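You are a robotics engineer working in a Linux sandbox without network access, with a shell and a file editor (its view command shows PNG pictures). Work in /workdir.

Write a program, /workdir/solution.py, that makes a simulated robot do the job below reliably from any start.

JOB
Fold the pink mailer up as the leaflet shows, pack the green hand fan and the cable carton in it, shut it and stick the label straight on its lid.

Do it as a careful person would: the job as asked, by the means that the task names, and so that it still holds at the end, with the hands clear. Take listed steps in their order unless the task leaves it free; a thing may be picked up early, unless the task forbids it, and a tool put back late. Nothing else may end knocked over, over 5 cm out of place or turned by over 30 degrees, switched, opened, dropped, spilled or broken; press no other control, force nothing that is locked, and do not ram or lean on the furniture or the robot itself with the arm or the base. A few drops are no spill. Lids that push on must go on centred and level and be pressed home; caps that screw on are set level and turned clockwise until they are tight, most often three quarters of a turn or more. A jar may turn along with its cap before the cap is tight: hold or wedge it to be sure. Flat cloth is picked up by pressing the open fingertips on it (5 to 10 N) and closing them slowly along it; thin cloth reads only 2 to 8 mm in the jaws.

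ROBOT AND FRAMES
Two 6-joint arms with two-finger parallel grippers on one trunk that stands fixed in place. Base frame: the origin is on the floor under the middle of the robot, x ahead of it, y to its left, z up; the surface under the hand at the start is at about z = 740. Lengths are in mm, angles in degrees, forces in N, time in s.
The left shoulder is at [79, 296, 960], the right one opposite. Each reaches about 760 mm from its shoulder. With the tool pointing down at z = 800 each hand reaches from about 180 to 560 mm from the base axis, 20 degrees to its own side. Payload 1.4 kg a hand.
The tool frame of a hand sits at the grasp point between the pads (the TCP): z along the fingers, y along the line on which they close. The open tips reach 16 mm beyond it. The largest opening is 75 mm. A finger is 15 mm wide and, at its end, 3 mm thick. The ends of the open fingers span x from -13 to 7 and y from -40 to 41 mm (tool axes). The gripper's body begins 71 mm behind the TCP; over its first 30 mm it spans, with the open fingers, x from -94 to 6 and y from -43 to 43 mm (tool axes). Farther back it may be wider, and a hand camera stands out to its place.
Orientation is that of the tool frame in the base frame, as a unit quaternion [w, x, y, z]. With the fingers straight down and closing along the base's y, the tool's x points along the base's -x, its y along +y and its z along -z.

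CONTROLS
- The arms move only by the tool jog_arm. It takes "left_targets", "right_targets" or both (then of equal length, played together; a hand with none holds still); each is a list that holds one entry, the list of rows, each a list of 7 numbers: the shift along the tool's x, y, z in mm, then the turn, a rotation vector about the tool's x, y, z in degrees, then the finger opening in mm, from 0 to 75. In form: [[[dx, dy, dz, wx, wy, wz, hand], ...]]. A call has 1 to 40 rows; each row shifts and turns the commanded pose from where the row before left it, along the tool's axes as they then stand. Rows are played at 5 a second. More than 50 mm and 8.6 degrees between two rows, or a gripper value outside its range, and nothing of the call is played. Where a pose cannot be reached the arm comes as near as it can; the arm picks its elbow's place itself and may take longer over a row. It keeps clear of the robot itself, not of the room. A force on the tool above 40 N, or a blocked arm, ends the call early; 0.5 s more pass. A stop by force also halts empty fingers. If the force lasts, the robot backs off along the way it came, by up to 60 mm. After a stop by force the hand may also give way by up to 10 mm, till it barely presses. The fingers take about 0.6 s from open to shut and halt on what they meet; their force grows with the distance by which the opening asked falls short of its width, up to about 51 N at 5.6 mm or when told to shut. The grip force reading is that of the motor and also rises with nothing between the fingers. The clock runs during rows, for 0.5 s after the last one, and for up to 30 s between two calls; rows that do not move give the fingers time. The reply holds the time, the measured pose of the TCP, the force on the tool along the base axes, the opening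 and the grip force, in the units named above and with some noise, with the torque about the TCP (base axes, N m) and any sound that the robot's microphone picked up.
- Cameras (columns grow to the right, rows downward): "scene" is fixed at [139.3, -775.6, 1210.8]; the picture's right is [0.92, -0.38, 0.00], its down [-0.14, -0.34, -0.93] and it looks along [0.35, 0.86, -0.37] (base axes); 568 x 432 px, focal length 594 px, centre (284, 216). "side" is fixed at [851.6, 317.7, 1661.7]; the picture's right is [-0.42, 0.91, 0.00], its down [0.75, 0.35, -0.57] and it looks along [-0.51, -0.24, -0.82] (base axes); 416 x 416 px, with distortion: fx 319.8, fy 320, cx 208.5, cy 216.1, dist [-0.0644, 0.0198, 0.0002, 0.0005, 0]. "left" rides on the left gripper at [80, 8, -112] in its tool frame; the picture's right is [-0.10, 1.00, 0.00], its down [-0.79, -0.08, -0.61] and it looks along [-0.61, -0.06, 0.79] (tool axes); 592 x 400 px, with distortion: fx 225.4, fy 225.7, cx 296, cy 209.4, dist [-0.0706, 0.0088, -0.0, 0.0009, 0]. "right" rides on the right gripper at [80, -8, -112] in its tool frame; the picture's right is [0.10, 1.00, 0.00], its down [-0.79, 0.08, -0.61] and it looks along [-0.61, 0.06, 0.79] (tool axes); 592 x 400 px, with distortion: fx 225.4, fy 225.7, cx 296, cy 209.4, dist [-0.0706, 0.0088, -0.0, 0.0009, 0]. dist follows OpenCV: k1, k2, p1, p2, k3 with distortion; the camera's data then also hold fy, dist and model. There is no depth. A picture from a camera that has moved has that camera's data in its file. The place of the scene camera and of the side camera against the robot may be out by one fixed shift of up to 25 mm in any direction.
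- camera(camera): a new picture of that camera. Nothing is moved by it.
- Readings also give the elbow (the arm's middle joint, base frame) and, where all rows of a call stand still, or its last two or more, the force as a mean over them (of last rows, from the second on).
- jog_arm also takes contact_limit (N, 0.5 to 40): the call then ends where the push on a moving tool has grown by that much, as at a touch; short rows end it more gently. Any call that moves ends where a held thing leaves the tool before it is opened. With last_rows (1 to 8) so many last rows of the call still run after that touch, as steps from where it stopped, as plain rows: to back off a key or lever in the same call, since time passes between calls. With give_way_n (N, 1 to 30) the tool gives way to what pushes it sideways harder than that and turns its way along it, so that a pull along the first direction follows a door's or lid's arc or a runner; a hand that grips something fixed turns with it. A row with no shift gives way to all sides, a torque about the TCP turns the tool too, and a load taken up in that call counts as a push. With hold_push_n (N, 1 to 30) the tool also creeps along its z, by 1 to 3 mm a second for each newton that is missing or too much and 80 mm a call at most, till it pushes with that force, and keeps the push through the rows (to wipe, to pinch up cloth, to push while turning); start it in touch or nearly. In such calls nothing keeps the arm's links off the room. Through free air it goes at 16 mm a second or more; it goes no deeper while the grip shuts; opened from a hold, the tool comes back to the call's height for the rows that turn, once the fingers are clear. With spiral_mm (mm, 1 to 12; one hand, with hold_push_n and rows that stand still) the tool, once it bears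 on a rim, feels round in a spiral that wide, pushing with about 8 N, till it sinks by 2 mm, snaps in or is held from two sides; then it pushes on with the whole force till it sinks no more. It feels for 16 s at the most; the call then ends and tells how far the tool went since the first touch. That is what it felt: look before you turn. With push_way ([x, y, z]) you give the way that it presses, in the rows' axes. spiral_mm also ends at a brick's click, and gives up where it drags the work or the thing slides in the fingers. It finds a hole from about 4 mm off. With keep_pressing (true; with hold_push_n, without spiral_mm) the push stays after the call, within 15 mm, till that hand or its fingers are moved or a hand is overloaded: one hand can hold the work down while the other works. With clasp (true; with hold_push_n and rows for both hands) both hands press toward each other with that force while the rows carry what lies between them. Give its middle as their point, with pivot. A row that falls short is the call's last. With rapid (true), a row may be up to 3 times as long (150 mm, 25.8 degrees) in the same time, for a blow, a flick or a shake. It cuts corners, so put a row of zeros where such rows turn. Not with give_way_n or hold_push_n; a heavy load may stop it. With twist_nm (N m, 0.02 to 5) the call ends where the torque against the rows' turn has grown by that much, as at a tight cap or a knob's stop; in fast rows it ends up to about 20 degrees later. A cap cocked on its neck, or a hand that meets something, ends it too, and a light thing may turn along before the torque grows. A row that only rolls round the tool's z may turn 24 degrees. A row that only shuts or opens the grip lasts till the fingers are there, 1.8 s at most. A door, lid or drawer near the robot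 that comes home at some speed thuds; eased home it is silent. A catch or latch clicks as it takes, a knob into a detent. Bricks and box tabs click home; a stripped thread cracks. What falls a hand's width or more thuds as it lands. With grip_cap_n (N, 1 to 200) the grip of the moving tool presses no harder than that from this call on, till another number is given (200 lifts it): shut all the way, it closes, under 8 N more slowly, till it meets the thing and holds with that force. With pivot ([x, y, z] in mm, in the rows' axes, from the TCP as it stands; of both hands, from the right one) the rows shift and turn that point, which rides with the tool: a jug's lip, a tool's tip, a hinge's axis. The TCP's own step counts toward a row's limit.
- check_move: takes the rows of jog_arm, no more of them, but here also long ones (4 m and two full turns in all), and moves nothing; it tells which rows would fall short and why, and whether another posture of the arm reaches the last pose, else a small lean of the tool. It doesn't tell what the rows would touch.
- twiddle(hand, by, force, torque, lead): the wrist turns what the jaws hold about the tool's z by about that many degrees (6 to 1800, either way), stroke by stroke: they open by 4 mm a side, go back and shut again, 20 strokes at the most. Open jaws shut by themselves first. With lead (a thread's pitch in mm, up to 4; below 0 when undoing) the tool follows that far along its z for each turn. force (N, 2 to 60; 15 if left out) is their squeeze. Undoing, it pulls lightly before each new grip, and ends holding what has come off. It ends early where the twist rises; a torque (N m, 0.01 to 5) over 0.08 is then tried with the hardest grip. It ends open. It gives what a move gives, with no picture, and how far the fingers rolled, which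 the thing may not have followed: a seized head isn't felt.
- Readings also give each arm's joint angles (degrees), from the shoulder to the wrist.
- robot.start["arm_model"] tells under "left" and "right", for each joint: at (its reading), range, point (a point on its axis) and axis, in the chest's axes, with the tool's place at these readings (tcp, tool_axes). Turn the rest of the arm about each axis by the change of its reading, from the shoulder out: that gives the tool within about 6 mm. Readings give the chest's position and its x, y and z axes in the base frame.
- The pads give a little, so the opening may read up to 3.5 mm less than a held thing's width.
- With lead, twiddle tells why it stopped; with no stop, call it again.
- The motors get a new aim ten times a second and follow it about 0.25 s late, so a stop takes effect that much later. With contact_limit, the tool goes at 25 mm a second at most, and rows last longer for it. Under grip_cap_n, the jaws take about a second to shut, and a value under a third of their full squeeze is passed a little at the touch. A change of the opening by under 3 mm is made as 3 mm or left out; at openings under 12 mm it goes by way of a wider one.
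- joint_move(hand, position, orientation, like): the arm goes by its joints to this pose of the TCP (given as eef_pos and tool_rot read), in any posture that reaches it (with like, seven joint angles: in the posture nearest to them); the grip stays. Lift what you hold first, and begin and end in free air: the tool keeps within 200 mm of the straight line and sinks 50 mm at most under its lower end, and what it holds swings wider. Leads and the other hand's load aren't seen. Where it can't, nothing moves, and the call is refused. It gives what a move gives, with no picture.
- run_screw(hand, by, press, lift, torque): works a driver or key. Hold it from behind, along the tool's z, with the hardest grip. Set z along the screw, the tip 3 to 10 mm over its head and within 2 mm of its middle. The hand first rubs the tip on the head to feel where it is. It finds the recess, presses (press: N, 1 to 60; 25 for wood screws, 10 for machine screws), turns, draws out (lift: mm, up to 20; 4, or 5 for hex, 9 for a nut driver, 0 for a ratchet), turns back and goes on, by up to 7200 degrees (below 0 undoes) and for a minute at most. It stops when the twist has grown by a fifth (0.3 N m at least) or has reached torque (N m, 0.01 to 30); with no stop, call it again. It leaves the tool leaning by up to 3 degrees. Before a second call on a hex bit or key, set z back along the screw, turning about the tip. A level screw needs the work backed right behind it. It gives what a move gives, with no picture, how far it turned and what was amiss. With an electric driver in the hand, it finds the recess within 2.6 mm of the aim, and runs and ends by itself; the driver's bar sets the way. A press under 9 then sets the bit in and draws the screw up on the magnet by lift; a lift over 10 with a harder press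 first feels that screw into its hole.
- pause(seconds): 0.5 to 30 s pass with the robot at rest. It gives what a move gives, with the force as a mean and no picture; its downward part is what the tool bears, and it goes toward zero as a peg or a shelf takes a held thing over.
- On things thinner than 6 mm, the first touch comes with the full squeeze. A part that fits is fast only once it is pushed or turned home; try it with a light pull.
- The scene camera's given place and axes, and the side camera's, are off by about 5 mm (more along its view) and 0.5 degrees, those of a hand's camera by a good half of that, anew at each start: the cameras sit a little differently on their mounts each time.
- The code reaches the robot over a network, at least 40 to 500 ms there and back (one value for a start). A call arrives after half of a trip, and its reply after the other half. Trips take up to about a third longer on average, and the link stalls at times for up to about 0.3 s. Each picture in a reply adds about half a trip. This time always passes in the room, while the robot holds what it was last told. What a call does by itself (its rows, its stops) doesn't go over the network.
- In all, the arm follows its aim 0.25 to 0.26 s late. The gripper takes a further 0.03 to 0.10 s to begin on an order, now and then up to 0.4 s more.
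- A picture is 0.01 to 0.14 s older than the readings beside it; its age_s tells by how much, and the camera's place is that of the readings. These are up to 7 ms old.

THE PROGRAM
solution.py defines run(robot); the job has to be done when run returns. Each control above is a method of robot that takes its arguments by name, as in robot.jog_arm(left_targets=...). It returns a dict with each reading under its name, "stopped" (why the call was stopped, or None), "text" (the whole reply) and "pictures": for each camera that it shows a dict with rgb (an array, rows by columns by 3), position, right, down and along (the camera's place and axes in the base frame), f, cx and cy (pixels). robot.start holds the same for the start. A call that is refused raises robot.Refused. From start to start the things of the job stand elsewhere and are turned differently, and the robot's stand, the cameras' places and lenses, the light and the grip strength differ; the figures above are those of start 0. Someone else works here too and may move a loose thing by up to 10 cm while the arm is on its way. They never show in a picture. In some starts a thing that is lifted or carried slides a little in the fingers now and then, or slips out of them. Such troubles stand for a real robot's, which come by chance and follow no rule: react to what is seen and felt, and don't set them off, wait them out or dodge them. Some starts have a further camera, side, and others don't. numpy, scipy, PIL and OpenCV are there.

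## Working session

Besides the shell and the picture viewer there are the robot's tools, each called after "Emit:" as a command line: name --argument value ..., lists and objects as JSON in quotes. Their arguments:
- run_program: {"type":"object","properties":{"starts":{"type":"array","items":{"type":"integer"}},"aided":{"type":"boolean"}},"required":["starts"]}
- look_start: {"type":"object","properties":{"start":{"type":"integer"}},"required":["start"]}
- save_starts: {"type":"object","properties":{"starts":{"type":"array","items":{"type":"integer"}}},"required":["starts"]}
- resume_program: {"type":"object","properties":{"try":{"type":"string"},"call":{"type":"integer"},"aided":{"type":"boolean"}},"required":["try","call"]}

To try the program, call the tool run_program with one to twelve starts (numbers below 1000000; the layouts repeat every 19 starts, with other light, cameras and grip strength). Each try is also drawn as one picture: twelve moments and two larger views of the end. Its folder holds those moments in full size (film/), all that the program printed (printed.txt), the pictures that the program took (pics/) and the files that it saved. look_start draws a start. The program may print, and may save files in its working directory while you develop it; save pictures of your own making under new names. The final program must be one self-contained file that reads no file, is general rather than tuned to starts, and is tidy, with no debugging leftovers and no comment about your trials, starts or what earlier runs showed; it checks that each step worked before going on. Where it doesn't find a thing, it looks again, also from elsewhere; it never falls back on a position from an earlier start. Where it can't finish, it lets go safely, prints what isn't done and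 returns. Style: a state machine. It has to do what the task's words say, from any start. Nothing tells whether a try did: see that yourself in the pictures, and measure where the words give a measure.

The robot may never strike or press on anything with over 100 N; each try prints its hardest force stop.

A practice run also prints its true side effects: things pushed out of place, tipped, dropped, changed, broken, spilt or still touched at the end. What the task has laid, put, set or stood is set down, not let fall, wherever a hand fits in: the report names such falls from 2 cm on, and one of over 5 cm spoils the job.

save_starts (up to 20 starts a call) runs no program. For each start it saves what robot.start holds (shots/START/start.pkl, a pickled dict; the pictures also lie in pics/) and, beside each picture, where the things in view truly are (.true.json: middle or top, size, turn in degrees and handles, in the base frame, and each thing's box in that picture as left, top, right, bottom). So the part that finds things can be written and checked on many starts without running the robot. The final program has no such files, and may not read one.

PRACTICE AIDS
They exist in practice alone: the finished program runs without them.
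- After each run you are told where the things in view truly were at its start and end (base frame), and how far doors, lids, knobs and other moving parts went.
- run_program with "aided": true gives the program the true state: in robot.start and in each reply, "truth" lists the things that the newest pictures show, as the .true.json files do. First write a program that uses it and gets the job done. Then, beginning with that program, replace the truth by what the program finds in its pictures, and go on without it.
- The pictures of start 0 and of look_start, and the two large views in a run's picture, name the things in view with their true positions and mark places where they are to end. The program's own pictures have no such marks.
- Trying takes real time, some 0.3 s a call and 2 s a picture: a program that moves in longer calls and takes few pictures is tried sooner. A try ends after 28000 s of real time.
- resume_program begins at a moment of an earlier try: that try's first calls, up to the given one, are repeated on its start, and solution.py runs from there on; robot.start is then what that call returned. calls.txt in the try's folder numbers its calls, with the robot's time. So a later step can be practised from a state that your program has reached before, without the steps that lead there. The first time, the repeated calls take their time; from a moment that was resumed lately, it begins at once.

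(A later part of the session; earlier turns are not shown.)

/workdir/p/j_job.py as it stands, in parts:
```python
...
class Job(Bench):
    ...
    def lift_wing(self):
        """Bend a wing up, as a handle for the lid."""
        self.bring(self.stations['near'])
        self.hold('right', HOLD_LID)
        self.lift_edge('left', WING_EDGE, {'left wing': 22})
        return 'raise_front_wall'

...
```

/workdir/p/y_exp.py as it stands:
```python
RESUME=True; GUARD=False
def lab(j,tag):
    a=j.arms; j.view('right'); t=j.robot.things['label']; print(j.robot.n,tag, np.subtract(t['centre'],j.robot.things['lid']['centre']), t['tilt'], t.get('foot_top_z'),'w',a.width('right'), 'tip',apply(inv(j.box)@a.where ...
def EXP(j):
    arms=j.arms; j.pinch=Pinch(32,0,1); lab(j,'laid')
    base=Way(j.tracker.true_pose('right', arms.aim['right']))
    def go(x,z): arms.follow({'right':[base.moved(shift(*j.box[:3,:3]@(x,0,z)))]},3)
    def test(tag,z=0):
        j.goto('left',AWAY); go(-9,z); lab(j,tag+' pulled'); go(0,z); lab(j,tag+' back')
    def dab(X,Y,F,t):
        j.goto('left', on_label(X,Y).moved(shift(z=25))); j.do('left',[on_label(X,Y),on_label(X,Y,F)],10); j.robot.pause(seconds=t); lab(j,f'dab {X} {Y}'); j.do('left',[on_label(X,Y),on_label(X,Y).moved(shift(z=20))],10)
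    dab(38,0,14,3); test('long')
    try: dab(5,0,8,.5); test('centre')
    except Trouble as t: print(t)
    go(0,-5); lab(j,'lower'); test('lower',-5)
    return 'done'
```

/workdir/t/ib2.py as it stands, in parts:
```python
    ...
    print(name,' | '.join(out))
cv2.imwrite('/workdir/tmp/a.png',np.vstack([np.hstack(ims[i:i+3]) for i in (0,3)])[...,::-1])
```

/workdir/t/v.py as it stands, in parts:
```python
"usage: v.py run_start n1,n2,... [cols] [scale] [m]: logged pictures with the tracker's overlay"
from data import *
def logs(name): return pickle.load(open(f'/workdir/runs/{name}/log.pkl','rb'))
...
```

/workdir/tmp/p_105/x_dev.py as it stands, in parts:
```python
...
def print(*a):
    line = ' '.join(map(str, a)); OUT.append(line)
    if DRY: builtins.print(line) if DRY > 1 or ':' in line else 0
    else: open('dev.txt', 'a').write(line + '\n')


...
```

```bash
cd /workdir; sed -n 43,74p p/g_goods.py; for d in runs/105_* runs/102_* runs/100_*; do echo "${d:5} $(grep -h "sight fan" $d/dev.txt | tail -1) | $(grep -h "held fan" $d/dev.txt | tail -1) | $(grep -h "put fan" $d/dev.txt | tail -1 | cut -c7-42) | $(grep -h "== pack" $d/dev.txt | tail -1 | sed 's/.*err/err/') | $(grep -h "check lid" $d/dev.txt | tail -1 | cut -d' ' -f3)"; done; cd t; python3 - <<'E'
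from v import *
L=logs('105_start114'); print(L[-1]['things']['fan'],L[-1]['things']['carton'], L[-1]['things']['left wing'])
ims=[]
for st in (114,124,128,132):
    L=logs(f'105_start{st}'); c=[l for l in L if l['call']=='camera' and l['stack'][-2:] in (['in_box','view'],['put','view']) and 'pack' in l['stack']]
    for l in c[:2]:
        im=l['r']['pictures']['left']['rgb'][:320,116:476,::-1].copy(); cv2.putText(im,f'{st} {l["n"]}',(4,20),0,.7,(0,255,255),2); ims.append(im)
cv2.imwrite('/workdir/tmp/a.png',np.vstack([np.hstack(ims[i::2]) for i in (0,1)]))
E
```

```text
GOODS = {'fan': Goods([((2, -46, 0), (95, 46, 42)), ((-95, -18, 0), (2, 18, 30))],
                      [prism(FAN_HEAD, 10, 32), prism(oblong(-74, 10, 17), 4, 28)],
                      (-30, 0, 10), 36, pose(rot('y', -10) @ rot('z', -90), (2, 0, 10)), 0, (0,)),
         'carton': Goods([((-37.5, -20, 0), (37.5, 20, 18))], [prism(oblong(-37.5, 37.5, 20), 0, 18)],
                         (0, 0, 4), 40, pose(p=(2, 52, 31)), 30, (0, 180))}
IN_REACH = {hand: (norm(GRID - shoulder(hand)[:2]) < 790) & (GRID[..., 0] > 130) for hand in HANDS}


def find_goods(tracker, views, name):
    """Pose of a thing that lies on the table, or None."""
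    goods, where = GOODS[name], IN_REACH['left']
    height = goods.looks[0][:, 2].max() - 3
    if name == 'carton':
        stripe = tracker.from_above(views, lambda v: v.teal, height) > .1
        where = where & (cv2.dilate(np.uint8(stripe), np.ones((21, 21))) > 0)
    votes = tracker.from_above(views, lambda v: v.evidence(name), height)
    place, share = match_shape(np.where(where, votes, np.minimum(votes, 0)), [hull[::2, :2] for hull in goods.looks],
                               np.arange(0, 360 / len(goods.turns), 12), 30)
    print('match', name, place, round(share, 2))  # dev
    return fit_goods(tracker, views, name, on_table(*place))[0] if share > 1. else None


def fit_goods(tracker, views, name, guess):
    """Pose near a guess where the thing's outline covers the most of its colour, and the share of that colour in it."""
    goods, score = GOODS[name], tracker.scorer(views, name, guess)

    def placed(x):
        return guess @ pose(rot('z', x[2]), (*x[:2], 0))

    x, best = climb(lambda x: score(lambda pic, camera: goods.mask(pic, camera, placed(x))), (0, 0, 0), (8, 8, 8), 5)
    camera = tracker.camera(views[-1])
    return placed(x), cv2.mean(views[-1].evidence(name), goods.mask(views[-1].pic, camera, placed(x)))[0]
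105_start114 sight fan 0.88 [-2.5  0. ] | held fan 0.38 [8. 1.] 0 | fan[-1.  5. 24.] yaw178 tilt4 [371.0 | err[ 5.3 -1.5  1. ] | lid=86/87
105_start116 sight fan 0.87 [-2.  0.] | held fan 0.46 [4. 1.] 0 | fan[ 2.  3. 24.] yaw178 tilt4 [395.0 | err[-15.1   2.7   0.4] | lid=86/88
105_start119 sight fan 0.84 [-4.5 -2.5] | held fan 0.08 [2.5 1. ] 1 | fan[-3.  4. 24.] yaw179 tilt4 [378.0 | err[-7.2 -2.7 -0.1] | lid=87/88
105_start121 sight fan 0.8 [-4. -4.] | held fan 0.38 [ 5.5 -0. ] 1 | fan[-2.  8. 24.] yaw178 tilt4 [382.0 | err[-10.5  -3.1   0.6] | lid=87/87
105_start122 sight fan 0.87 [-6.   1.5] | held fan 0.3 [6.  0.5] 1 | fan[ 0.  8. 24.] yaw179 tilt4 [376.0 | err[-2.6 -2.7 -0.2] | lid=87/87
105_start124 sight fan 0.89 [-7.   1.5] | held fan 0.31 [4. 5.] 4 | fan[ 1. -1. 24.] yaw-179 tilt4 [378. | err[-4.2 -5.9  0.3] | lid=87/91
105_start126 sight fan 0.87 [-7. -3.] | held fan 0.4 [9.5 1. ] 1 | fan[-4.  6. 24.] yaw178 tilt4 [376.0 | err[-10.2   1.    0.2] | lid=86/87
105_start127 sight fan 0.76 [-8.  -2.5] | held fan 0.18 [8.  0.5] 1 | fan[-3.  9. 24.] yaw-180 tilt4 [378. | err[-5.1  0.3  0.2] | lid=87/88
105_start128 sight fan 0.85 [-6. -1.] | held fan 0.38 [5.5 0. ] 0 | fan[-0.  4. 24.] yaw-179 tilt4 [371. | err[2.2 1.4 0.9] | lid=87/91
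105_start129 sight fan 0.87 [-2.5 -3. ] | held fan 0.27 [12. -0.] 0 | fan[-4.  7. 24.] yaw179 tilt4 [373.0 | err[-1.5 -2.3  0.3] | lid=88/86
105_start131 sight fan 0.86 [-10.   2.] | held fan 0.11 [ 9. -0.] 0 | fan[-2. 10. 24.] yaw178 tilt4 [368.0 | err[ 0.7 -2.4 -0.1] | lid=87/87
105_start132 sight fan 0.84 [-6.5  2. ] | held fan 0.27 [7.5 1. ] 0 | fan[-3. 10. 24.] yaw-178 tilt4 [383. | err[-3.6 -2.2  0. ] | lid=87/87
102_start100 sight fan 0.75 [-7.  0.] | held fan 0.27 [4.5 1. ] 1 | fan[ 3.  4. 24.] yaw179 tilt4 [378.0 | err[-2.2 -4.6  0.7] | lid=87/88
102_start101 sight fan 0.7 [-3.5  0. ] | held fan 0.27 [39.  3.] 0 | fan[-5.  7. 24.] yaw-180 tilt4 [367. | err[0.6 2.4 1. ] | lid=87/87
102_start103 sight fan 0.85 [-5.  1.] | held fan 0.23 [12.  1.] 0 | fan[-3.  9. 24.] yaw179 tilt4 [372.0 | err[-3.7  2.  -0.1] | 
102_start104 sight fan 0.8 [-7. -2.] | held fan 0.31 [10.  0.] 0 | fan[-3.  5. 24.] yaw179 tilt4 [362.0 | err[ 7.3 -3.1  0.2] | lid=87/88
102_start105 sight fan 0.75 [-4.5  0. ] | held fan 0.15 [ 6.5 10.5] 8 | fan[-3.  7. 24.] yaw178 tilt4 [370.0 | err[ 2.4 -4.3 -0.3] | lid=87/87
102_start106 sight fan 0.84 [-3.5 -1.5] | held fan 0.26 [ 4.5 -1. ] 0 | fan[-1.  5. 24.] yaw179 tilt4 [365.0 | err[ 7.  -0.1  1. ] | lid=87/88
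102_start111 sight fan 0.84 [-5.5 -1. ] | held fan 0.37 [ 9.5 -1. ] 0 | fan[-4.  8. 24.] yaw179 tilt4 [371.0 | err[-2.7 -4.4  0.4] | lid=87/87
102_start112 sight fan 0.91 [-5.5  2.5] | held fan 0.5 [10.5  8. ] 7 | fan[-0.  8. 24.] yaw-178 tilt4 [377. | err[-1.7 -0.9  0.7] | lid=98/87
102_start95 sight fan 0.88 [-1.  0.] | held fan 0.37 [ 3.5 -0. ] 0 | fan[ 0. -1. 24.] yaw179 tilt4 [368.0 | err[5.6 0.5 1. ] | lid=104/88
102_start96 sight fan 0.73 [-2.  0.] | held fan 0.32 [ 8.5 -0. ] 1 | fan[-5.  8. 24.] yaw178 tilt4 [387.0 | err[-20.3  21.4   0.7] | lid=88/88
102_start98 sight fan 0.81 [-6.5  0. ] | held fan 0.38 [7.  2.5] 1 | fan[-4.  7. 24.] yaw177 tilt4 [371.0 | err[-2.   0.4  0. ] | lid=86/87
102_start99 sight fan 0.84 [-5.  -1.5] | held fan 0.34 [ 7. -0.] -1 | fan[-0.  7. 24.] yaw179 tilt4 [371.0 | err[0.4 0.8 0.6] | lid=87/87
100_start76 sight fan 0.74 [ 0.  -1.5] | held fan 0.61 [ 2.5 -2. ] 0 | fan[-144.  485.   21.] yaw4 tilt4 [2 |  | 
100_start78 sight fan 0.84 [-4.  0.] | held fan 0.34 [3.5 1. ] 0 | fan[-1.  5. 24.] yaw178 tilt4 [383.0 | err[-13.2   3.4   0.7] | lid=89/88
100_start79 sight fan 0.64 [-3.5 -0.5] | held fan 0.25 [4. 1.] 2 | fan[-4. -1. 24.] yaw-180 tilt4 [376. | err[-7.3 -2.8  0.9] | lid=88/91
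100_start82 sight fan 0.75 [-1. -2.] | held fan 0.19 [1. 1.] 2 | fan[ 91. 493.  21.] yaw-97 tilt4 [44 |  | 
100_start83 sight fan 0.89 [-5.  4.] | held fan 0.4 [3.5 1. ] 0 | fan[-1.  3. 24.] yaw179 tilt4 [382.0 | err[-10.3  -0.7   0.6] | lid=87/88
100_start85 sight fan 0.83 [-5. -4.] | held fan 0.29 [ 8.5 -0. ] -1 | fan[-3.  7. 24.] yaw179 tilt4 [362.0 | err[ 7.3 -0.8  0.3] | lid=86/87
100_start86 sight fan 0.89 [-5.   3.5] | held fan 0.24 [11.   0.5] 1 | fan[-1.  2. 24.] yaw179 tilt4 [382.0 | err[-6.6 -2.5  0.1] | lid=87/91
100_start88 sight fan 0.84 [-6.   0.5] | held fan 0.27 [0.5 0.5] 2 | fan[ 1.  8. 24.] yaw179 tilt4 [386.0 | err[-13.2  -4.9   0.4] | lid=91/87
100_start89 sight fan 0.81 [2. 0.] | held fan 0.16 [4.5 2. ] 1 | fan[ -8. 626.  21.] yaw-68 tilt4 [54 |  | 
100_start90 sight fan 0.87 [-3. -2.] | held fan 0.4 [ 6.  -0.5] 0 | fan[-2.  7. 24.] yaw-179 tilt4 [370. | err[ 0.4 -5.  -0.1] | lid=89/87
100_start91 sight fan 0.82 [-8.  0.] | held fan 0.27 [14.  0.] 0 | fan[-3.  9. 24.] yaw178 tilt4 [370.0 | err[-0.5 -1.4  0.3] | lid=90/88
100_start94 sight fan 0.92 [-6.5  0. ] | held fan 0.4 [9. 1.] 0 | fan[-2.  4. 24.] yaw178 tilt4 [380.0 | err[-2.4  0.8  0.3] | lid=88/88
{'name': 'green hand fan', 'centre': [375.0, 137.0, 764.0], 'size': [92.0, 189.0, 42.0], 'yaw': 176.0, 'tilt': 4, 'foot_top_z': [736.0, 792.0], 'handles': [[378.0, 173.0, 759.0]]} {'name': 'cable carton', 'centre': [381.0, 182.0, 780.0], 'size': [75.0, 40.0, 18.0], 'yaw': 178.0, 'tilt': 4, 'foot_top_z': [770.0, 791.0]} {'name': 'pink mailer left lid wing', 'centre': [369.0, 232.0, 786.0], 'handles': [[358.0, 233.0, 756.0]], 'moves': 'turns', 'axis': [-1.0, 0.0, -0.04], 'pivot': [369.0, 232.0, 814.0], 'now': 89.2, 'shut_open': [90.0, 0.0]}
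```

View /workdir/tmp/a.png

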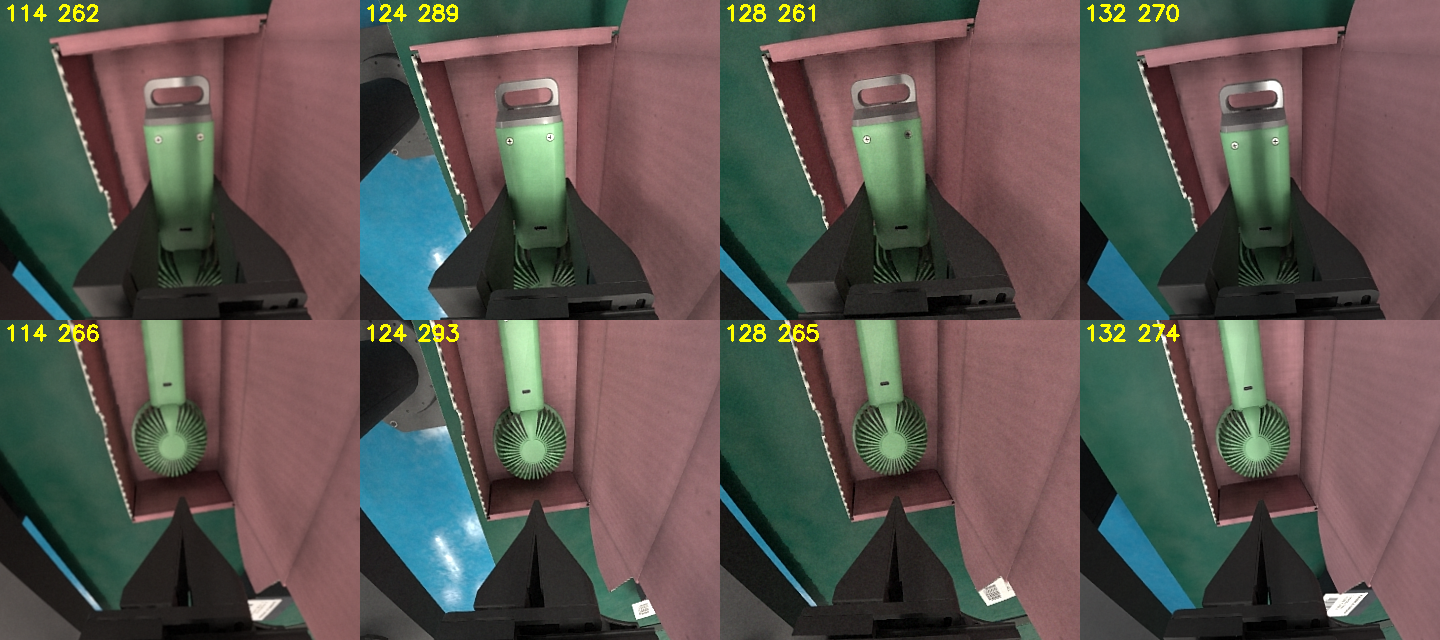

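```bash
cd /workdir; ls; wc p/*; cat b.sh; ls runs | tail -30
```

```text
b.sh
p
pics
runs
shots
solution.py
src
start0
t
tmp
   236   1115   7296 p/a_geo.py
    76    421   3183 p/b_mailer.py
   151    998   7091 p/c0_see.py
   292   1857  14713 p/c1_track.py
   127    799   5868 p/d_plan.py
   125    801   6434 p/e_arms.py
   197   1567  10484 p/f_ways.py
    74    447   3355 p/g_goods.py
    66    419   3062 p/h_label.py
   223   1178  10447 p/i_bench.py
   652   3554  34063 p/j_job.py
    37    140   1354 p/k_run.py
   147   1047   8772 p/x_dev.py
    16     60   1163 p/y_exp.py
  2419  14403 117285 total
# usage: sh b.sh 'python lines (RESUME=True; STOP="pack"; GUARD=False; def EXP(j): ...)' ; t/prep.py makes the snapshots
cd /workdir; if [ -f "$1" ]; then cp "$1" p/y_exp.py; else printf '\n%s\n' "$1" > p/y_exp.py; fi; cat p/[a-y]*_*.py > solution.py; python3 -c "exec(open('solution.py').read())"
101_start88
102_start100
102_start101
102_start103
102_start104
102_start105
102_start106
102_start111
102_start112
102_start95
102_start96
102_start98
102_start99
103_start100
104_start100
105_start114
105_start116
105_start119
105_start121
105_start122
105_start124
105_start126
105_start127
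105_start128
105_start129
105_start131
105_start132
106_start114
107_start128
108_start128
```

```bash
cd /workdir; cat p/j_job.py
```

```text
# ---------------------------------------------------------------- the job

class Job(Bench):
    """Each state is a method that does one step, checks it and returns the name of the next state."""

    def __init__(self, robot):
        super().__init__(robot)
        self.table = np.zeros(GRID.shape[:2], bool)
        self.stations = {}
        self.carried = None
        self.pinch = None

    # ------------------------------------------------------------ getting ready

    def survey(self):
        """Look over the table, and learn the errors of the arms and the cameras from the blank's outline."""
        tracker, views = self.tracker, [self.view(name) for name in self.fixed]
        self.feeder, self.things = None, {}
        for w in [LOOKOUTS[0], *CLOSE_LOOKS, LOOKOUTS[1]]:
            for hand in sorted(HANDS, key=lambda h: -SIDE[h] * self.arms.reading(h)[1, 3]):
                self.arms.travel(hand, sided(hand, w), self.surroundings())
                views.append(self.view(hand))
        views += [self.view(name) for name in self.fixed]
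        votes = tracker.from_above(views, lambda v: v.evidence('mailer'), CARD)
        place, share = match_shape(votes, [p.outline for p in PANELS.values()], np.arange(-60, 61, 4), 30)
        tracker.place(place, 30)
        agreeing, due = sum(tracker.update(view, tracker.search([view], 0)) for view in views)
        if share < .8 or agreeing < .6 * due:
            raise Trouble('the mailer is not to be seen')
        things = {name: self.locate(name, views) for name in GOODS}
        self.feeder, self.things = self.locate('label', views), things
        self.plan_work(views)
        return 'clear_table'

    def plan_work(self, views):
        """Map the table and choose where the mailer is to lie: near the robot while the back wall is folded, so that
        the lid is in reach; far enough on the table for the front wall to be held down; farther out for the rest."""
        bare = self.tracker.from_above(views, lambda v: v.table, 0) > .2
        covered = self.footprint([apply(self.box, shape) for shape in PANEL_SHAPES]
                                 + [apply(T, hull) for name, T in self.things.items() for hull in GOODS[name].looks])
        edge = GRID[np.argmax((bare & (norm(GRID - (500, 0)) < 560)).sum(1) > 40), 0, 0]
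        self.table = (cv2.morphologyEx(bare | covered, cv2.MORPH_CLOSE, np.ones((13, 13))) > 0) & (GRID[..., 0] > edge)
        early = [at_edge((-30, 280), 180), HOLD_FLAP]
        self.stations = {'near': self.station(320, early), 'front': self.station(np.clip(edge + 110, 320, 395), early),
                         'far': self.station(371, RIGHT_SIDE_WAYS)}
        print('edge', edge, [T[:2, 3] for T in self.stations.values()])  # dev

    def station(self, x, ways):
        """A pose of the mailer at x, so far to the left that the label's feeder leaves the right hand room for these ways."""
        for y in range(10, 131, 10):
            T = on_table(x, y, 0)
            balls = [arm_balls('right', ik('right', T @ w.mirrored().pose), w.grip) for w in ways]
            balls.append((apply(T, EDGE_POINTS)[None], np.zeros(len(EDGE_POINTS))))
            if min(clearances(*b, feeder_blocks(self.feeder)).min() for b in balls) > 14:
                break
        return T

    @staticmethod
    def footprint(shapes):
        covered = np.zeros(GRID.shape[:2], np.uint8)
        for shape in shapes:
            cv2.fillPoly(covered, [cv2.convexHull(np.int32(cells_of(shape)[:, ::-1]))], 1)
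        return covered

    def work_area(self):
        """The cells of the table that the mailer and the left hand will pass over."""
        stations = list(self.stations.values())
        path = [blend(self.box, stations[0], t) for t in np.linspace(0, 1, 6)]
        area = self.footprint([apply(T, shape) for T in stations + path for shape in PANEL_SHAPES])
        for w in [w.moved(T) for T in stations for w in LOW_WAYS] + [LOW_WAYS[-1].moved(T) for T in path]:
            for *centre, radius in np.vstack([FINGER_BALLS + [0, w.grip / 2, 0, 0], TOOL_BALLS]):
                centre = apply(w.pose, centre)
                if centre[2] - radius < TABLE + 45:
                    cv2.circle(area, cells_of(centre)[::-1].tolist(), int(radius / CELL) + 1, 1, -1)
        return area > 0

    @staticmethod
    def room(name, places, taken):
        """How far a thing is from the taken cells, in each of some places."""
        free = cv2.distanceTransform(np.uint8(~taken), cv2.DIST_L2, 3) * CELL
        rim = np.vstack([dense(hull[::2, :2], 0) for hull in GOODS[name].looks])
        return np.array([free[tuple(cells_of(apply(T, rim)).T)].min() for T in places])

    def graspable(self, name, grasp, T, blocks=()):
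        w = grasp.moved(T)
        return self.ease('left', [w, w.moved(shift(z=60))], [*self.surroundings(name), *blocks]) > 4

    def packing_pose(self, name, T):
        """The thing's frame, turned if it has two like ends, in which it can be taken as it has to be for packing."""
        goods = GOODS[name]
        frames = [T @ pose(rot('z', turn)) for turn in goods.turns]
        box = [Block(b.pose, b.half + 8) for b in mailer_blocks(self.stations['far'], OPEN_BOX)]
        return next((T for T in frames if self.graspable(name, goods.grasp(180, goods.lean), T, box)), None)

    def clear_table(self):
        """Move the goods out of the way of the folding, to where they can be taken for packing."""
        area = self.work_area()
        self.things.update({name: self.locate(name) for name in GOODS if name not in self.things})
        for name in sorted(GOODS, key=lambda name: norm(self.things[name][:3, 3] - shoulder('left'))):
            T = self.things[name]
            if self.room(name, [T], area)[0] < 10 or self.packing_pose(name, T) is None:
                self.park(name, area)
        return 'lift_wing'

    def park(self, name, area):
        goods = GOODS[name]
        options = [goods.grasp(camera, tilt, sideways) for sideways in (0, 8, -8, 15, -15) for tilt in (0, 20, 35) for camera in (180, 0)]
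        for _ in range(3):
            T = self.things[name]
            grasps = [grasp for grasp in options if self.graspable(name, grasp, T)]
            if grasps:
                break
            self.pull(name)
        others = self.footprint([apply(T, hull) for other, T in self.things.items() if other != name for hull in GOODS[other].looks])
        places = [on_table(x, y, yaw) for x in range(230, 620, 20) for y in range(100, 640, 20) for yaw in range(0, 360, 30)]
        room = self.room(name, places, area | ~self.table | (cv2.dilate(others, np.ones((7, 7))) > 0))
        merit = np.minimum(room, 36) - [.03 * distance(T, place) for place in places]
        for i in np.argsort(-merit):
            if room[i] > 0 and self.packing_pose(name, places[i]) is not None:
                for grasp in grasps:
                    if self.graspable(name, grasp, places[i]):
                        print('park', name, places[i][:2, 3], round(yaw_of(places[i])), room[i])  # dev
                        self.pick(name, grasp)
                        self.set_down(places[i])
                        self.sight(name)
                        return
        raise Trouble(f'there is no place to park the {name}')

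    # ------------------------------------------------------------ handling the goods

    def sight(self, name):
        """Measure a thing against the left hand; raises Trouble if it is no longer where it was."""
        before, view = self.things[name], self.view('left')
        self.things[name], share = fit_goods(self.tracker, [view], name, before)
        print('sight', name, round(share, 2), (inv(before) @ self.things[name])[:2, 3])  # dev
        if share < .35 or distance(before, self.things[name]) > 22:
            self.things[name] = self.locate(name)
            raise Trouble(f'the {name} has moved')

    def pull(self, name):
        """Draw a thing nearer with the shut fingers hooked over its far side."""
        goods = GOODS[name]

        def hook(beyond, z, tilt):
            spot = apply(self.things[name], (goods.spot[0] / 2, 0, 0))
            azimuth = azimuth_of(spot - shoulder('left'))
            across = abs(sind(azimuth - yaw_of(self.things[name])))
            out = rot('z', azimuth) @ [goods.width / 2 / max(across, .5) + beyond, 0, z]
            return way(spot + out, lean(azimuth + 180, tilt, azimuth + 90))

        low = goods.looks[-1][:, 2].max() - 11
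        tilt = next((t for t in range(25, 62, 3) if joint_margin(ik('left', hook(22, low - 4, t).pose)) > 3), 60)
        self.arms.travel('left', hook(16, low + 45, tilt), self.obstacles())
        self.sight(name)
        end = hook(-135, 6, max(tilt - 25, 10))
        self.arms.follow({'left': [hook(19, low + 15, tilt), hook(19, low, tilt), hook(-25, 7, tilt), end, hook(-105, 70, tilt - 15)]}, 8)
        self.things[name] = self.locate(name)

    def pick(self, name, grasp):
        goods, arms = GOODS[name], self.arms
        arms.travel('left', grasp.moved(shift(z=60) @ self.things[name]), self.obstacles())
        self.sight(name)
        w = grasp.moved(self.things[name])
        arms.follow({'left': [w.moved(shift(z=35)), w] + [w.gripping(0)] * 7}, 10, grip_cap_n=35)
        if abs(arms.width('left') - goods.width + 1) > 5:
            raise Trouble(f'the fingers have missed the {name}')
        self.carried = name, grasp, self.things.pop(name)
        balls = goods.balls()
        arms.load['left'] = np.c_[apply(inv(grasp.pose), balls[:, :3]), balls[:, 3]]
        arms.follow({'left': [w.gripping(0).moved(shift(z=45))]})

    def carry(self, T, height):
        self.arms.travel('left', self.carried[1].gripping(0).moved(shift(z=height) @ T), self.obstacles(), 30)

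    def put(self, T, height):
        """Set the thing down from above its place, allowing for how far it has slid in the fingers."""
        (name, grasp, _), arms = self.carried, self.arms
        held = arms.where('left') @ inv(grasp.pose)
        seen, share = fit_goods(self.tracker, [self.view('left')], name, held)
        slid = (inv(held) @ seen)[0, 3]
        print('held', name, round(share, 2), (inv(held) @ seen)[:2, 3], round(yaw_of(inv(held) @ seen)))  # dev
        w = grasp.gripping(0).moved(T @ shift(x=-slid * (5 < abs(slid) < 30)))
        arms.follow({'left': [w.moved(shift(z=z)) for z in (height, 15, 0, 0)]}, 10)
        self.carried, arms.load['left'] = None, NO_LOAD
        free = w.gripping(GOODS[name].width + 9)
        arms.follow({'left': [free] * 4 + [free.moved(shift(z=height + 15))]}, 10, grip_cap_n=200)

    def set_down(self, T):
        name = self.carried[0]
        self.carry(T, 45)
        self.put(T, 45)
        self.things[name] = T

    # ------------------------------------------------------------ front wall and back wall

    def edge_height(self, hand, edge):
        T = panel_poses(EYE, self.tracker.angles())[f'{hand} {edge.panel}']
        return apply(T, (edge.spot[0], edge.spot[1] * SIDE[hand], 0))[2]

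    def lift_edge(self, hand, edge, expected):
        """Press a pad against a cut edge and carry the panel up by it, till the fold has taken a set."""
        for aside in (0, 0, -6, 12):
            rest = self.edge_height(hand, edge)
            if rest > edge.enough:
                return
            edge = edge._replace(spot=(edge.spot[0] + aside, edge.spot[1]), enough=.9 * edge.enough)
            rest *= rest > 4
            depth = min(rest, 9)
            push = edge.push * (1 - depth / 20)
            self.approach(hand, Way(shift(z=28) @ edge.way(rest, 0, 10, depth).pose, 50))
            self.do(hand, [Way(shift(z=12) @ edge.way(rest, 0, 8, depth).pose, 50), edge.way(rest, 0, 5, depth),
                           edge.way(rest, push, 0, depth)], 8)
            self.expected = expected
            for rise in (3, 9):
                self.do(hand, [edge.way(rest + rise, push, 0, depth)], 3)
            self.do(hand, [edge.way(rise, push * np.interp(rise, [35, 80], [1, .45]), 0, depth)
                           for rise in np.arange(rest + 11, edge.top + 1, 4)], 8)
            back = [edge.way(.5 * edge.top, .4 * push, 0, depth), Way(edge.way(.35 * edge.top, 0, 14, depth).pose, 50)]
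            self.do(hand, back + [back[-1].moved(shift(z=30))])
            self.check(hand)
        if self.edge_height(hand, edge) <= edge.enough:
            raise Trouble(f'the {hand} {edge.panel} will not come up')

    def lift_wing(self):
        """Bend a wing up, as a handle for the lid."""
        self.bring(self.stations['near'])
        self.hold('right', HOLD_LID)
        self.lift_edge('left', WING_EDGE, {'left wing': 22})
        return 'raise_front_wall'

    def swing_lid(self, wall, top, rest):
        """Take the wing between the pads and swing the lid up about the front wall's fold or the back wall's, and part way back."""
        swivel = np.clip((self.box[0, 3] - 330) / 5, 0, 14)

        def swung(angle):
            return wing_pinch(**{wall: angle}, swivel=swivel)

        pinch = swung(0)
        self.approach('left', under_wing(186, 25, swivel))
        self.do('left', [under_wing(Y, z, swivel) for Y, z in ((180, 5), (140, 5), (128, 20))], 10)
        self.do('left', [Way(pinch.pose @ shift(y=1.5 - grip / 2), grip) for grip in (30, 20, 10)] + [pinch] * 8, grip_cap_n=9)
        if self.arms.width('left') < 1:
            raise Trouble('the fingers have missed the wing')
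        self.expected = {wall: rest, 'left wing': 22}
        self.do('left', map(swung, np.linspace(0, top, 7)))
        self.do('left', map(swung, np.linspace(top, .4 * top, 5)))

    def release_wing(self):
        last = Way(inv(self.box) @ self.tracker.true_pose('left', self.arms.aim['left']))
        wide = Way(last.pose @ shift(y=15), 40)
        self.do('left', [last.gripping(40), wide, wide, wide.backed(45), wide.backed(45).moved(shift(y=45))], grip_cap_n=200)

    def raise_front_wall(self):
        if self.angle('front') < 15:
            self.bring(self.stations['front'])
            self.hold('right', HOLD_FRONT)
            self.swing_lid('front', 68, 22)
            self.release_wing()
            self.let_go('right')
            self.check('left')
            self.require('front', 15)
        return 'raise_back_wall'

    def raise_back_wall(self):
        """The right hand changes its place while the left still bears the lid, whose weight could tip the blank over."""
        if self.angle('back') < 20:
            self.bring(self.stations['near'])
            self.hold('right', HOLD_BASE)
            self.swing_lid('back', 86, 31)
            for hinge, angle in (('back', 34), ('left wing', 45)):
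                self.tracker.expect(hinge, angle)
            self.hold('right', HOLD_FLAP)
            self.release_wing()
            self.expected['lid'] = 0
            self.check('left')
            self.require('back', 20)
        return 'crease_back_wall'

    def crease_back_wall(self):
< truncated lines 281-360 >
...))
        clicks, standing = self.arms.clicks + 2, self.angle(f'{hand} outer') > 78
        if standing or self.angle(f'{hand} top') + self.angle(f'{hand} inner') > 70:
            strokes = [(FLAP_BACK, 6), (FLAP_IN, 5)]
        else:
            self.lift_edge(hand, FLAP_EDGE, {f'{hand} top': 14, f'{hand} inner': 5})
            strokes = [(FLAP_UP, 10), (FLAP_OVER, 8), (FLAP_IN, 5)]
        self.approach(hand, strokes[0][0][0].moved(shift(z=25)))
        self.expected, self.otherwise = half_rolled, [raised, rolled]
        for ways, step in strokes:
            self.do(hand, ways, step)
        squeezed = self.squeeze_side(hand)
        if squeezed:
            self.seat_tabs(hand, clicks)
        self.do(hand, OFF_WALL, 10, grip_cap_n=200)
        if self.arms.clicks < clicks and not (standing and squeezed):
            raise Trouble(f'the tabs of the {hand} side wall have not clicked')
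        self.expected, self.otherwise = {}, []
        self.tracker.lock({'front': 88, 'back': 88, **rolled})

    def squeeze_side(self, hand):
        """Squeeze the wall's halves together; returns whether both lie flat between the fingers."""
        for _ in range(5):
            self.do(hand, [AT_FOOT.gripping(30)] + [AT_FOOT.gripping(0)] * 6, grip_cap_n=40)
            if self.arms.width(hand) < 5:
                for wall in EAR_LEANS:
                    self.tracker.expect(f'{hand} {wall} ear', 35)
                self.otherwise.append({f'{hand} {panel}': angle for panel, angle in SLIPPED.items()})
            if self.arms.width(hand) < 12:
                break
        return 5 <= self.arms.width(hand) < 12

    def seat_tabs(self, hand, clicks):
        """Bear down on the wall's top ever harder while the fingers shut and slacken; less hard after a stop by force."""
        seat, relief = [AT_FOOT.gripping(13)] * 4 + [ON_TOP], 0
        self.do(hand, seat)
        for force in (23, 27, 30, 32, 34, 35, 35, 35):
            clicked, push = self.arms.clicks >= clicks, ON_TOP.pushing(.1 * force, 0, relief - force)
            try:
                self.do(hand, [push] * 3 + [push.gripping(0)] * 7 + [push] * 4)
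            except Trouble:
                print('relief: at', force)  # dev
                relief += 5
                self.do(hand, seat)
            if clicked:
                break

    def roll_right_side(self):
        if self.ears_open('right'):
            return 'fold_right_ears'
        self.hold('left', HOLD_SIDE)
        self.roll_side('right')
        return 'flatten_wing'

    def flatten_wing(self):
        """The wing that served as a handle would stand in the way of the left side wall."""
        self.hold('right', HOLD_WALL)
        self.let_go('left')
        start = on_wing(self.angle('left wing') + 14)
        self.approach('left', start)
        self.expected = {'left wing': -2}
        self.do('left', [start, *map(on_wing, (10, -10, -35, -10, 10, 25))], 8)
        self.check('left')
        if self.angle('left wing') > 10:
            raise Trouble('the left wing is still bent')
        return 'fold_left_ears'

    def fold_left_ears(self):
        self.hold('right', HOLD_WALL)
        self.fold_ears('left')
        return 'roll_left_side'

    def roll_left_side(self):
        if self.ears_open('left'):
            return 'fold_left_ears'
        self.hold('right', HOLD_WALL)
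        self.roll_side('left')
        return 'pack'

    # ------------------------------------------------------------ packing and shutting

    def in_box(self, name):
        """Whether the thing shows through the box's opening."""
        self.goto('left', OVER_BOX)
        view = self.view('left')
        self.look('left', [view])
        camera, goods = self.tracker.camera(view), GOODS[name]
        opening = silhouette(view.pic, [apply(inv(camera) @ self.box, dense(oblong(-56, 56, 102), 70))])
        shown = view.contents(name, opening > 0).sum() / goods.mask(view.pic, camera, self.box @ goods.packed).sum()
        print('in box', name, round(shown, 2))  # dev
        return shown > .42

    def pack(self):
        self.step_aside('right', 'left')
        for name, goods in GOODS.items():
            if name not in self.things:
                if self.in_box(name):
                    continue
                self.things[name] = self.locate(name)
            if self.packing_pose(name, self.things[name]) is None:
                self.park(name, self.footprint([apply(self.box, shape * 1.1) for shape in PANEL_SHAPES[:4]]) > 0)
            self.things[name] = self.packing_pose(name, self.things[name])
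            self.pick(name, goods.grasp(180, goods.lean))
            self.carry(self.box @ goods.packed, 95)
            self.look('left')
            self.put(self.box @ goods.packed, 95)
            if not self.in_box(name):
                raise Trouble(f'the {name} is not in the box')
        return 'fold_wings'

    def fold_wings(self):
        for hand in ('right', 'left'):
            wing = f'{hand} wing'
            if self.angle(wing) < 84:
                self.step_aside(OTHER[hand], hand)
                self.hold(OTHER[hand], HOLD_CORNER)
                start = behind_wing(self.angle(wing) - 14)
                self.approach(hand, start.moved(shift(3, 28, 5)))
                self.expected = {wing: 93, 'lid': -3}
                self.do(hand, [start] + [behind_wing(a, np.interp(a, [5, 60, 120, 176], [1.5, 4, 4, 2])) for a in np.linspace(5, 176, 14)]
                        + [behind_wing(176, 2)] * 3)
                if self.lag(hand) > 22:
                    self.expected[wing] = 45
                self.do(hand, [*map(behind_wing, (160, 140, 120, 105, 90, 75, 62)), behind_wing(62).backed(40)])
                self.let_go(OTHER[hand])
                self.check(hand)
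                self.require(wing, 84)
        self.step_aside('left')
        return 'bend_tuck'

    def bend_tuck(self):
        if self.angle('tuck') < 30:
            self.hold('right', HOLD_RIM)
            self.approach('left', tuck_pinch(0, 40).moved(shift(y=100)))
            self.do('left', [tuck_pinch(0, 40)] + [tuck_pinch(0)] * 7, grip_cap_n=20)
            if self.arms.width('left') < 1:
                raise Trouble('the fingers have missed the tuck')
            wide = tuck_pinch(40, 36)
            self.expected = {'tuck': 40, 'lid': 0}
            self.do('left', [*map(tuck_pinch, np.linspace(0, 80, 7))])
            self.do('left', [tuck_pinch(60), tuck_pinch(40), wide, wide, wide.backed(50)], grip_cap_n=200)
            self.check('left')
            self.require('tuck', 30)
        return 'shut_lid'

    def shut_lid(self):
        """Bend the tuck under, carry the lid down till the tuck is behind the front wall, and press it home."""
        self.hold('right', HOLD_RIM)
        self.goto('left', TUCK_OVER[0].moved(shift(x=6, z=10)))
        self.expected = {'lid': 90, 'tuck': 89}
        self.do('left', TUCK_OVER + toward(TUCK_OVER[-1], LID_DOWN[0], 8), 8)
        lead = self.steer('left', LID_DOWN + LID_DOWN[-1:])
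        self.do('left', toward(LID_DOWN[-1].moved(shift(*lead)), LID_HOME[0], 7), 8)
        self.do('left', LID_HOME[1:], 8)
        self.do('left', [on_lid(90, 24, 0), on_lid(90, 24, 0).moved(shift(x=-5, z=60))], 8)
        self.check('left')
        self.require('lid', 76)
        self.tracker.lock({'back': 90, 'lid': 90, 'tuck': 89, 'left wing': 92, 'right wing': 92})
        return 'peel_label'

    # ------------------------------------------------------------ the label

    def choose_pinch(self):
        """A pinch that has room at the feeder and over the lid, and where the box has to lie for it."""
        def at_feeder(pinch):
            ways = [pinch.way(32).moved(shift(x=x)) for x in (-50, 0)] + [pinch.way(0, 20, 20), pinch.way(0, 0, 75)]
            room = self.ease('right', [w.moved(self.feeder) for w in ways], FURNITURE)
            return min(room, 9) - abs(pinch.swivel) / 20 - abs(pinch.tilt - 32) / 8 - (pinch.corner < 0)

        def over_lid(pinch, box):
            ways = [pinch.way().moved(box @ ON_LID @ shift(x, 0, z)) for x, z in ((0, 0), (0, 70), (-45, 35))]
            moved = distance(box, self.box) + 2 * abs(yaw_of(inv(box) @ self.box))
            return min(self.ease('right', ways, FURNITURE), 8) - 2 * (moved > 1) - moved / 60

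        pinches = [Pinch(tilt, swivel, corner) for tilt in (32, 38, 26) for swivel in range(-36, 25, 6) for corner in (1, -1)]
        merits = {pinch: at_feeder(pinch) for pinch in pinches}
        far = self.stations['far']
        boxes = [self.box] + [far @ pose(rot('z', yaw), (x, y, 0)) for x in (0, 30) for y in (0, -40, -80) for yaw in (0, 12, 20)]
        options = [(pinch, box) for pinch in pinches if merits[pinch] > max(merits.values()) - 8 for box in boxes]
        return max(options, key=lambda option: merits[option[0]] + over_lid(*option))

    def peel_label(self):
        """Take the label by a corner of its free end and roll that corner up, so that it peels off its backing."""
        arms = self.arms
        pinch, box = self.choose_pinch()
        print('grip', tuple(pinch), box[:2, 3], round(yaw_of(box)))  # dev
        self.bring(box)
        self.step_aside('right', 'left')
        self.look('right')
        arms.travel('right', pinch.way(32).moved(self.feeder @ shift(x=-50)), self.obstacles())
        view = self.view('right')
        label, agreeing = fit_label(view.pic, self.tracker.camera(view), self.feeder)
        print('label', agreeing, (inv(self.feeder) @ label)[:3, 3], to_rotvec((inv(self.feeder) @ label)[:3, :3]))  # dev
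        if agreeing < 35:
            self.feeder = self.locate('label')
            raise Trouble('the label has moved')
        self.feeder = label
        arms.follow({'right': [pinch.way(32).moved(label @ shift(x=x)) for x in (-44, -30, 3)]}, 8)
        arms.follow({'right': [pinch.way(width).moved(label) for width in [22, 12] + [0] * 6]}, 8, grip_cap_n=200)
        arms.follow({'right': [pinch.way(0, *key).moved(label) for key in ((10, 0), (10, 0), (20, 3), (20, 3), (20, 20), (20, 20))]}, 4, 3)
        arms.follow({'right': [pinch.way(0, *key).moved(label) for key in ((10, 50), (0, 75))]}, 8, 3)
        self.pinch = pinch
        return 'lay_label'

    def lay_label(self):
        """Hold the label over the lid, set it straight as the other hand's camera sees it, and lay it down."""
        if self.pinch is None:
            return 'peel_label'
        arms, pinch = self.arms, self.pinch.way()
        self.goto('left', AWAY)
        arms.travel('right', pinch.moved(shift(z=70) @ self.box @ ON_LID), self.obstacles(), 25)
        arms.follow({'right': [pinch.moved(shift(z=35) @ self.box @ ON_LID)]}, 5)
        self.goto('left', OVER_LID)
        view = self.view('left')
        self.look('left', [view])
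        camera, held = self.tracker.camera(view), self.tracker.true_pose('right', arms.aim['right']) @ inv(pinch.pose)
        if view.white[silhouette(view.pic, [apply(inv(camera) @ held, dense(LABEL_OUTLINE, 0))]) > 0].mean() < .25:
            self.pinch = None
            raise Trouble('the label is not in the hand')
        seen, agreeing = fit_label(view.pic, camera, held, 6)
        off = inv(held) @ seen if agreeing > 25 else EYE
        print('label held', agreeing, (inv(held) @ seen)[:3, 3], to_rotvec((inv(held) @ seen)[:3, :3]))  # dev
        spot = self.box @ ON_LID @ inv(pose(rot('z', yaw_of(off)), (*off[:2, 3], 0)))
        self.goto('left', AWAY)
        arms.follow({'right': [pinch.moved(shift(z=z) @ spot) for z in (35, 35, 15, 6, 0, -3, -3)]}, 5)
        return 'tack_label'

    def dab(self, spots):
        self.goto('left', on_label(*spots[0]).moved(shift(z=25)))
        self.do('left', [on_label(X, Y, force).moved(shift(z=z)) for X, Y in spots
                         for z, force in ((14, 0), (0, 0), (0, 7), (0, 7), (0, 0), (14, 0))], 10)

    def tack_label(self):
        """Press the label's far end on while its near end is still held."""
        self.dab([(33, 0), (33, 33)])
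        return 'release_label'

    def release_label(self):
        """Hold the box down, and draw the fingers off the label's glue."""
        pinch, self.pinch = self.pinch, None
        if pinch is not None:
            resting = Way(HOLD_TOP.pose, HOLD_TOP.grip)
            self.goto('left', resting.moved(shift(z=20)))
            self.do('left', [resting, HOLD_TOP], 10)
            free = Way(self.tracker.true_pose('right', self.arms.aim['right']) @ shift(y=-4 * pinch.corner), 10)
            for steps in ([(0, 0, 0)] * 4, [(-15, 0, 2), (-40, 0, 8)], [(-45, 0, 35)]):
                self.arms.follow({'right': [free.moved(shift(*self.box[:3, :3] @ step)) for step in steps]}, 5)
            self.do('left', [resting, resting.moved(shift(z=30))], 10)
        return 'press_label'

    def press_label(self):
        self.step_aside('right')
        self.bring(self.stations['far'], 50)
        self.approach('left', OVER_LID)
        self.dab([(X, Y) for X in (33, 0, -33) for Y in (0, 33, -33)][2:])
        self.goto('left', OVER_LID)
        view = self.view('left')
        self.step_aside('left')
        self.look('left', [view])
        label, agreeing = fit_label(view.pic, self.tracker.camera(view), self.box @ ON_LID)
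        off = inv(self.box @ ON_LID) @ label
        print('label on lid', agreeing, off[:3, 3], to_rotvec(off[:3, :3]))  # dev
        if agreeing < 35 or abs(yaw_of(off)) > 6:
            raise Trouble('the label does not lie flat and straight')
        return 'done'

    # ------------------------------------------------------------ after trouble

    def recover(self):
        """Set down what is carried, free the hands, except one that holds the label, and look at the mailer anew."""
        arms, hands = self.arms, HANDS if self.pinch is None else ('left',)
        if self.carried and arms.width('left') > 10:
            self.set_down(self.carried[2])
        self.carried, arms.load['left'] = None, NO_LOAD
        for hand in sorted(hands, key=lambda h: self.holding[h] is not None):
            if self.holding[hand] is None:
                free = Way(arms.where(hand), min(75, arms.width(hand) + 14) if arms.width(hand) > 1 else 0)
                back = [w for w in (free.backed(40), free.backed(40).moved(shift(z=40))) if joint_margin(ik(hand, w.pose)) > 3]
                arms.follow({hand: [free] * 3 + back}, grip_cap_n=200)
            self.let_go(hand)
        if self.feeder is not None:
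            for hand in hands:
                self.goto(hand, ASIDE if self.pinch is None else AWAY)
            self.find_mailer(self.views('left'), 160)
            if self.expected:
                self.check('left')

    def give_up(self):
        """Let go of the label too, and take the hands clear."""
        if self.pinch is not None:
            self.pinch = None
            self.arms.follow({'right': [Way(self.arms.where('right'), 10)] * 3})
            self.recover()
```

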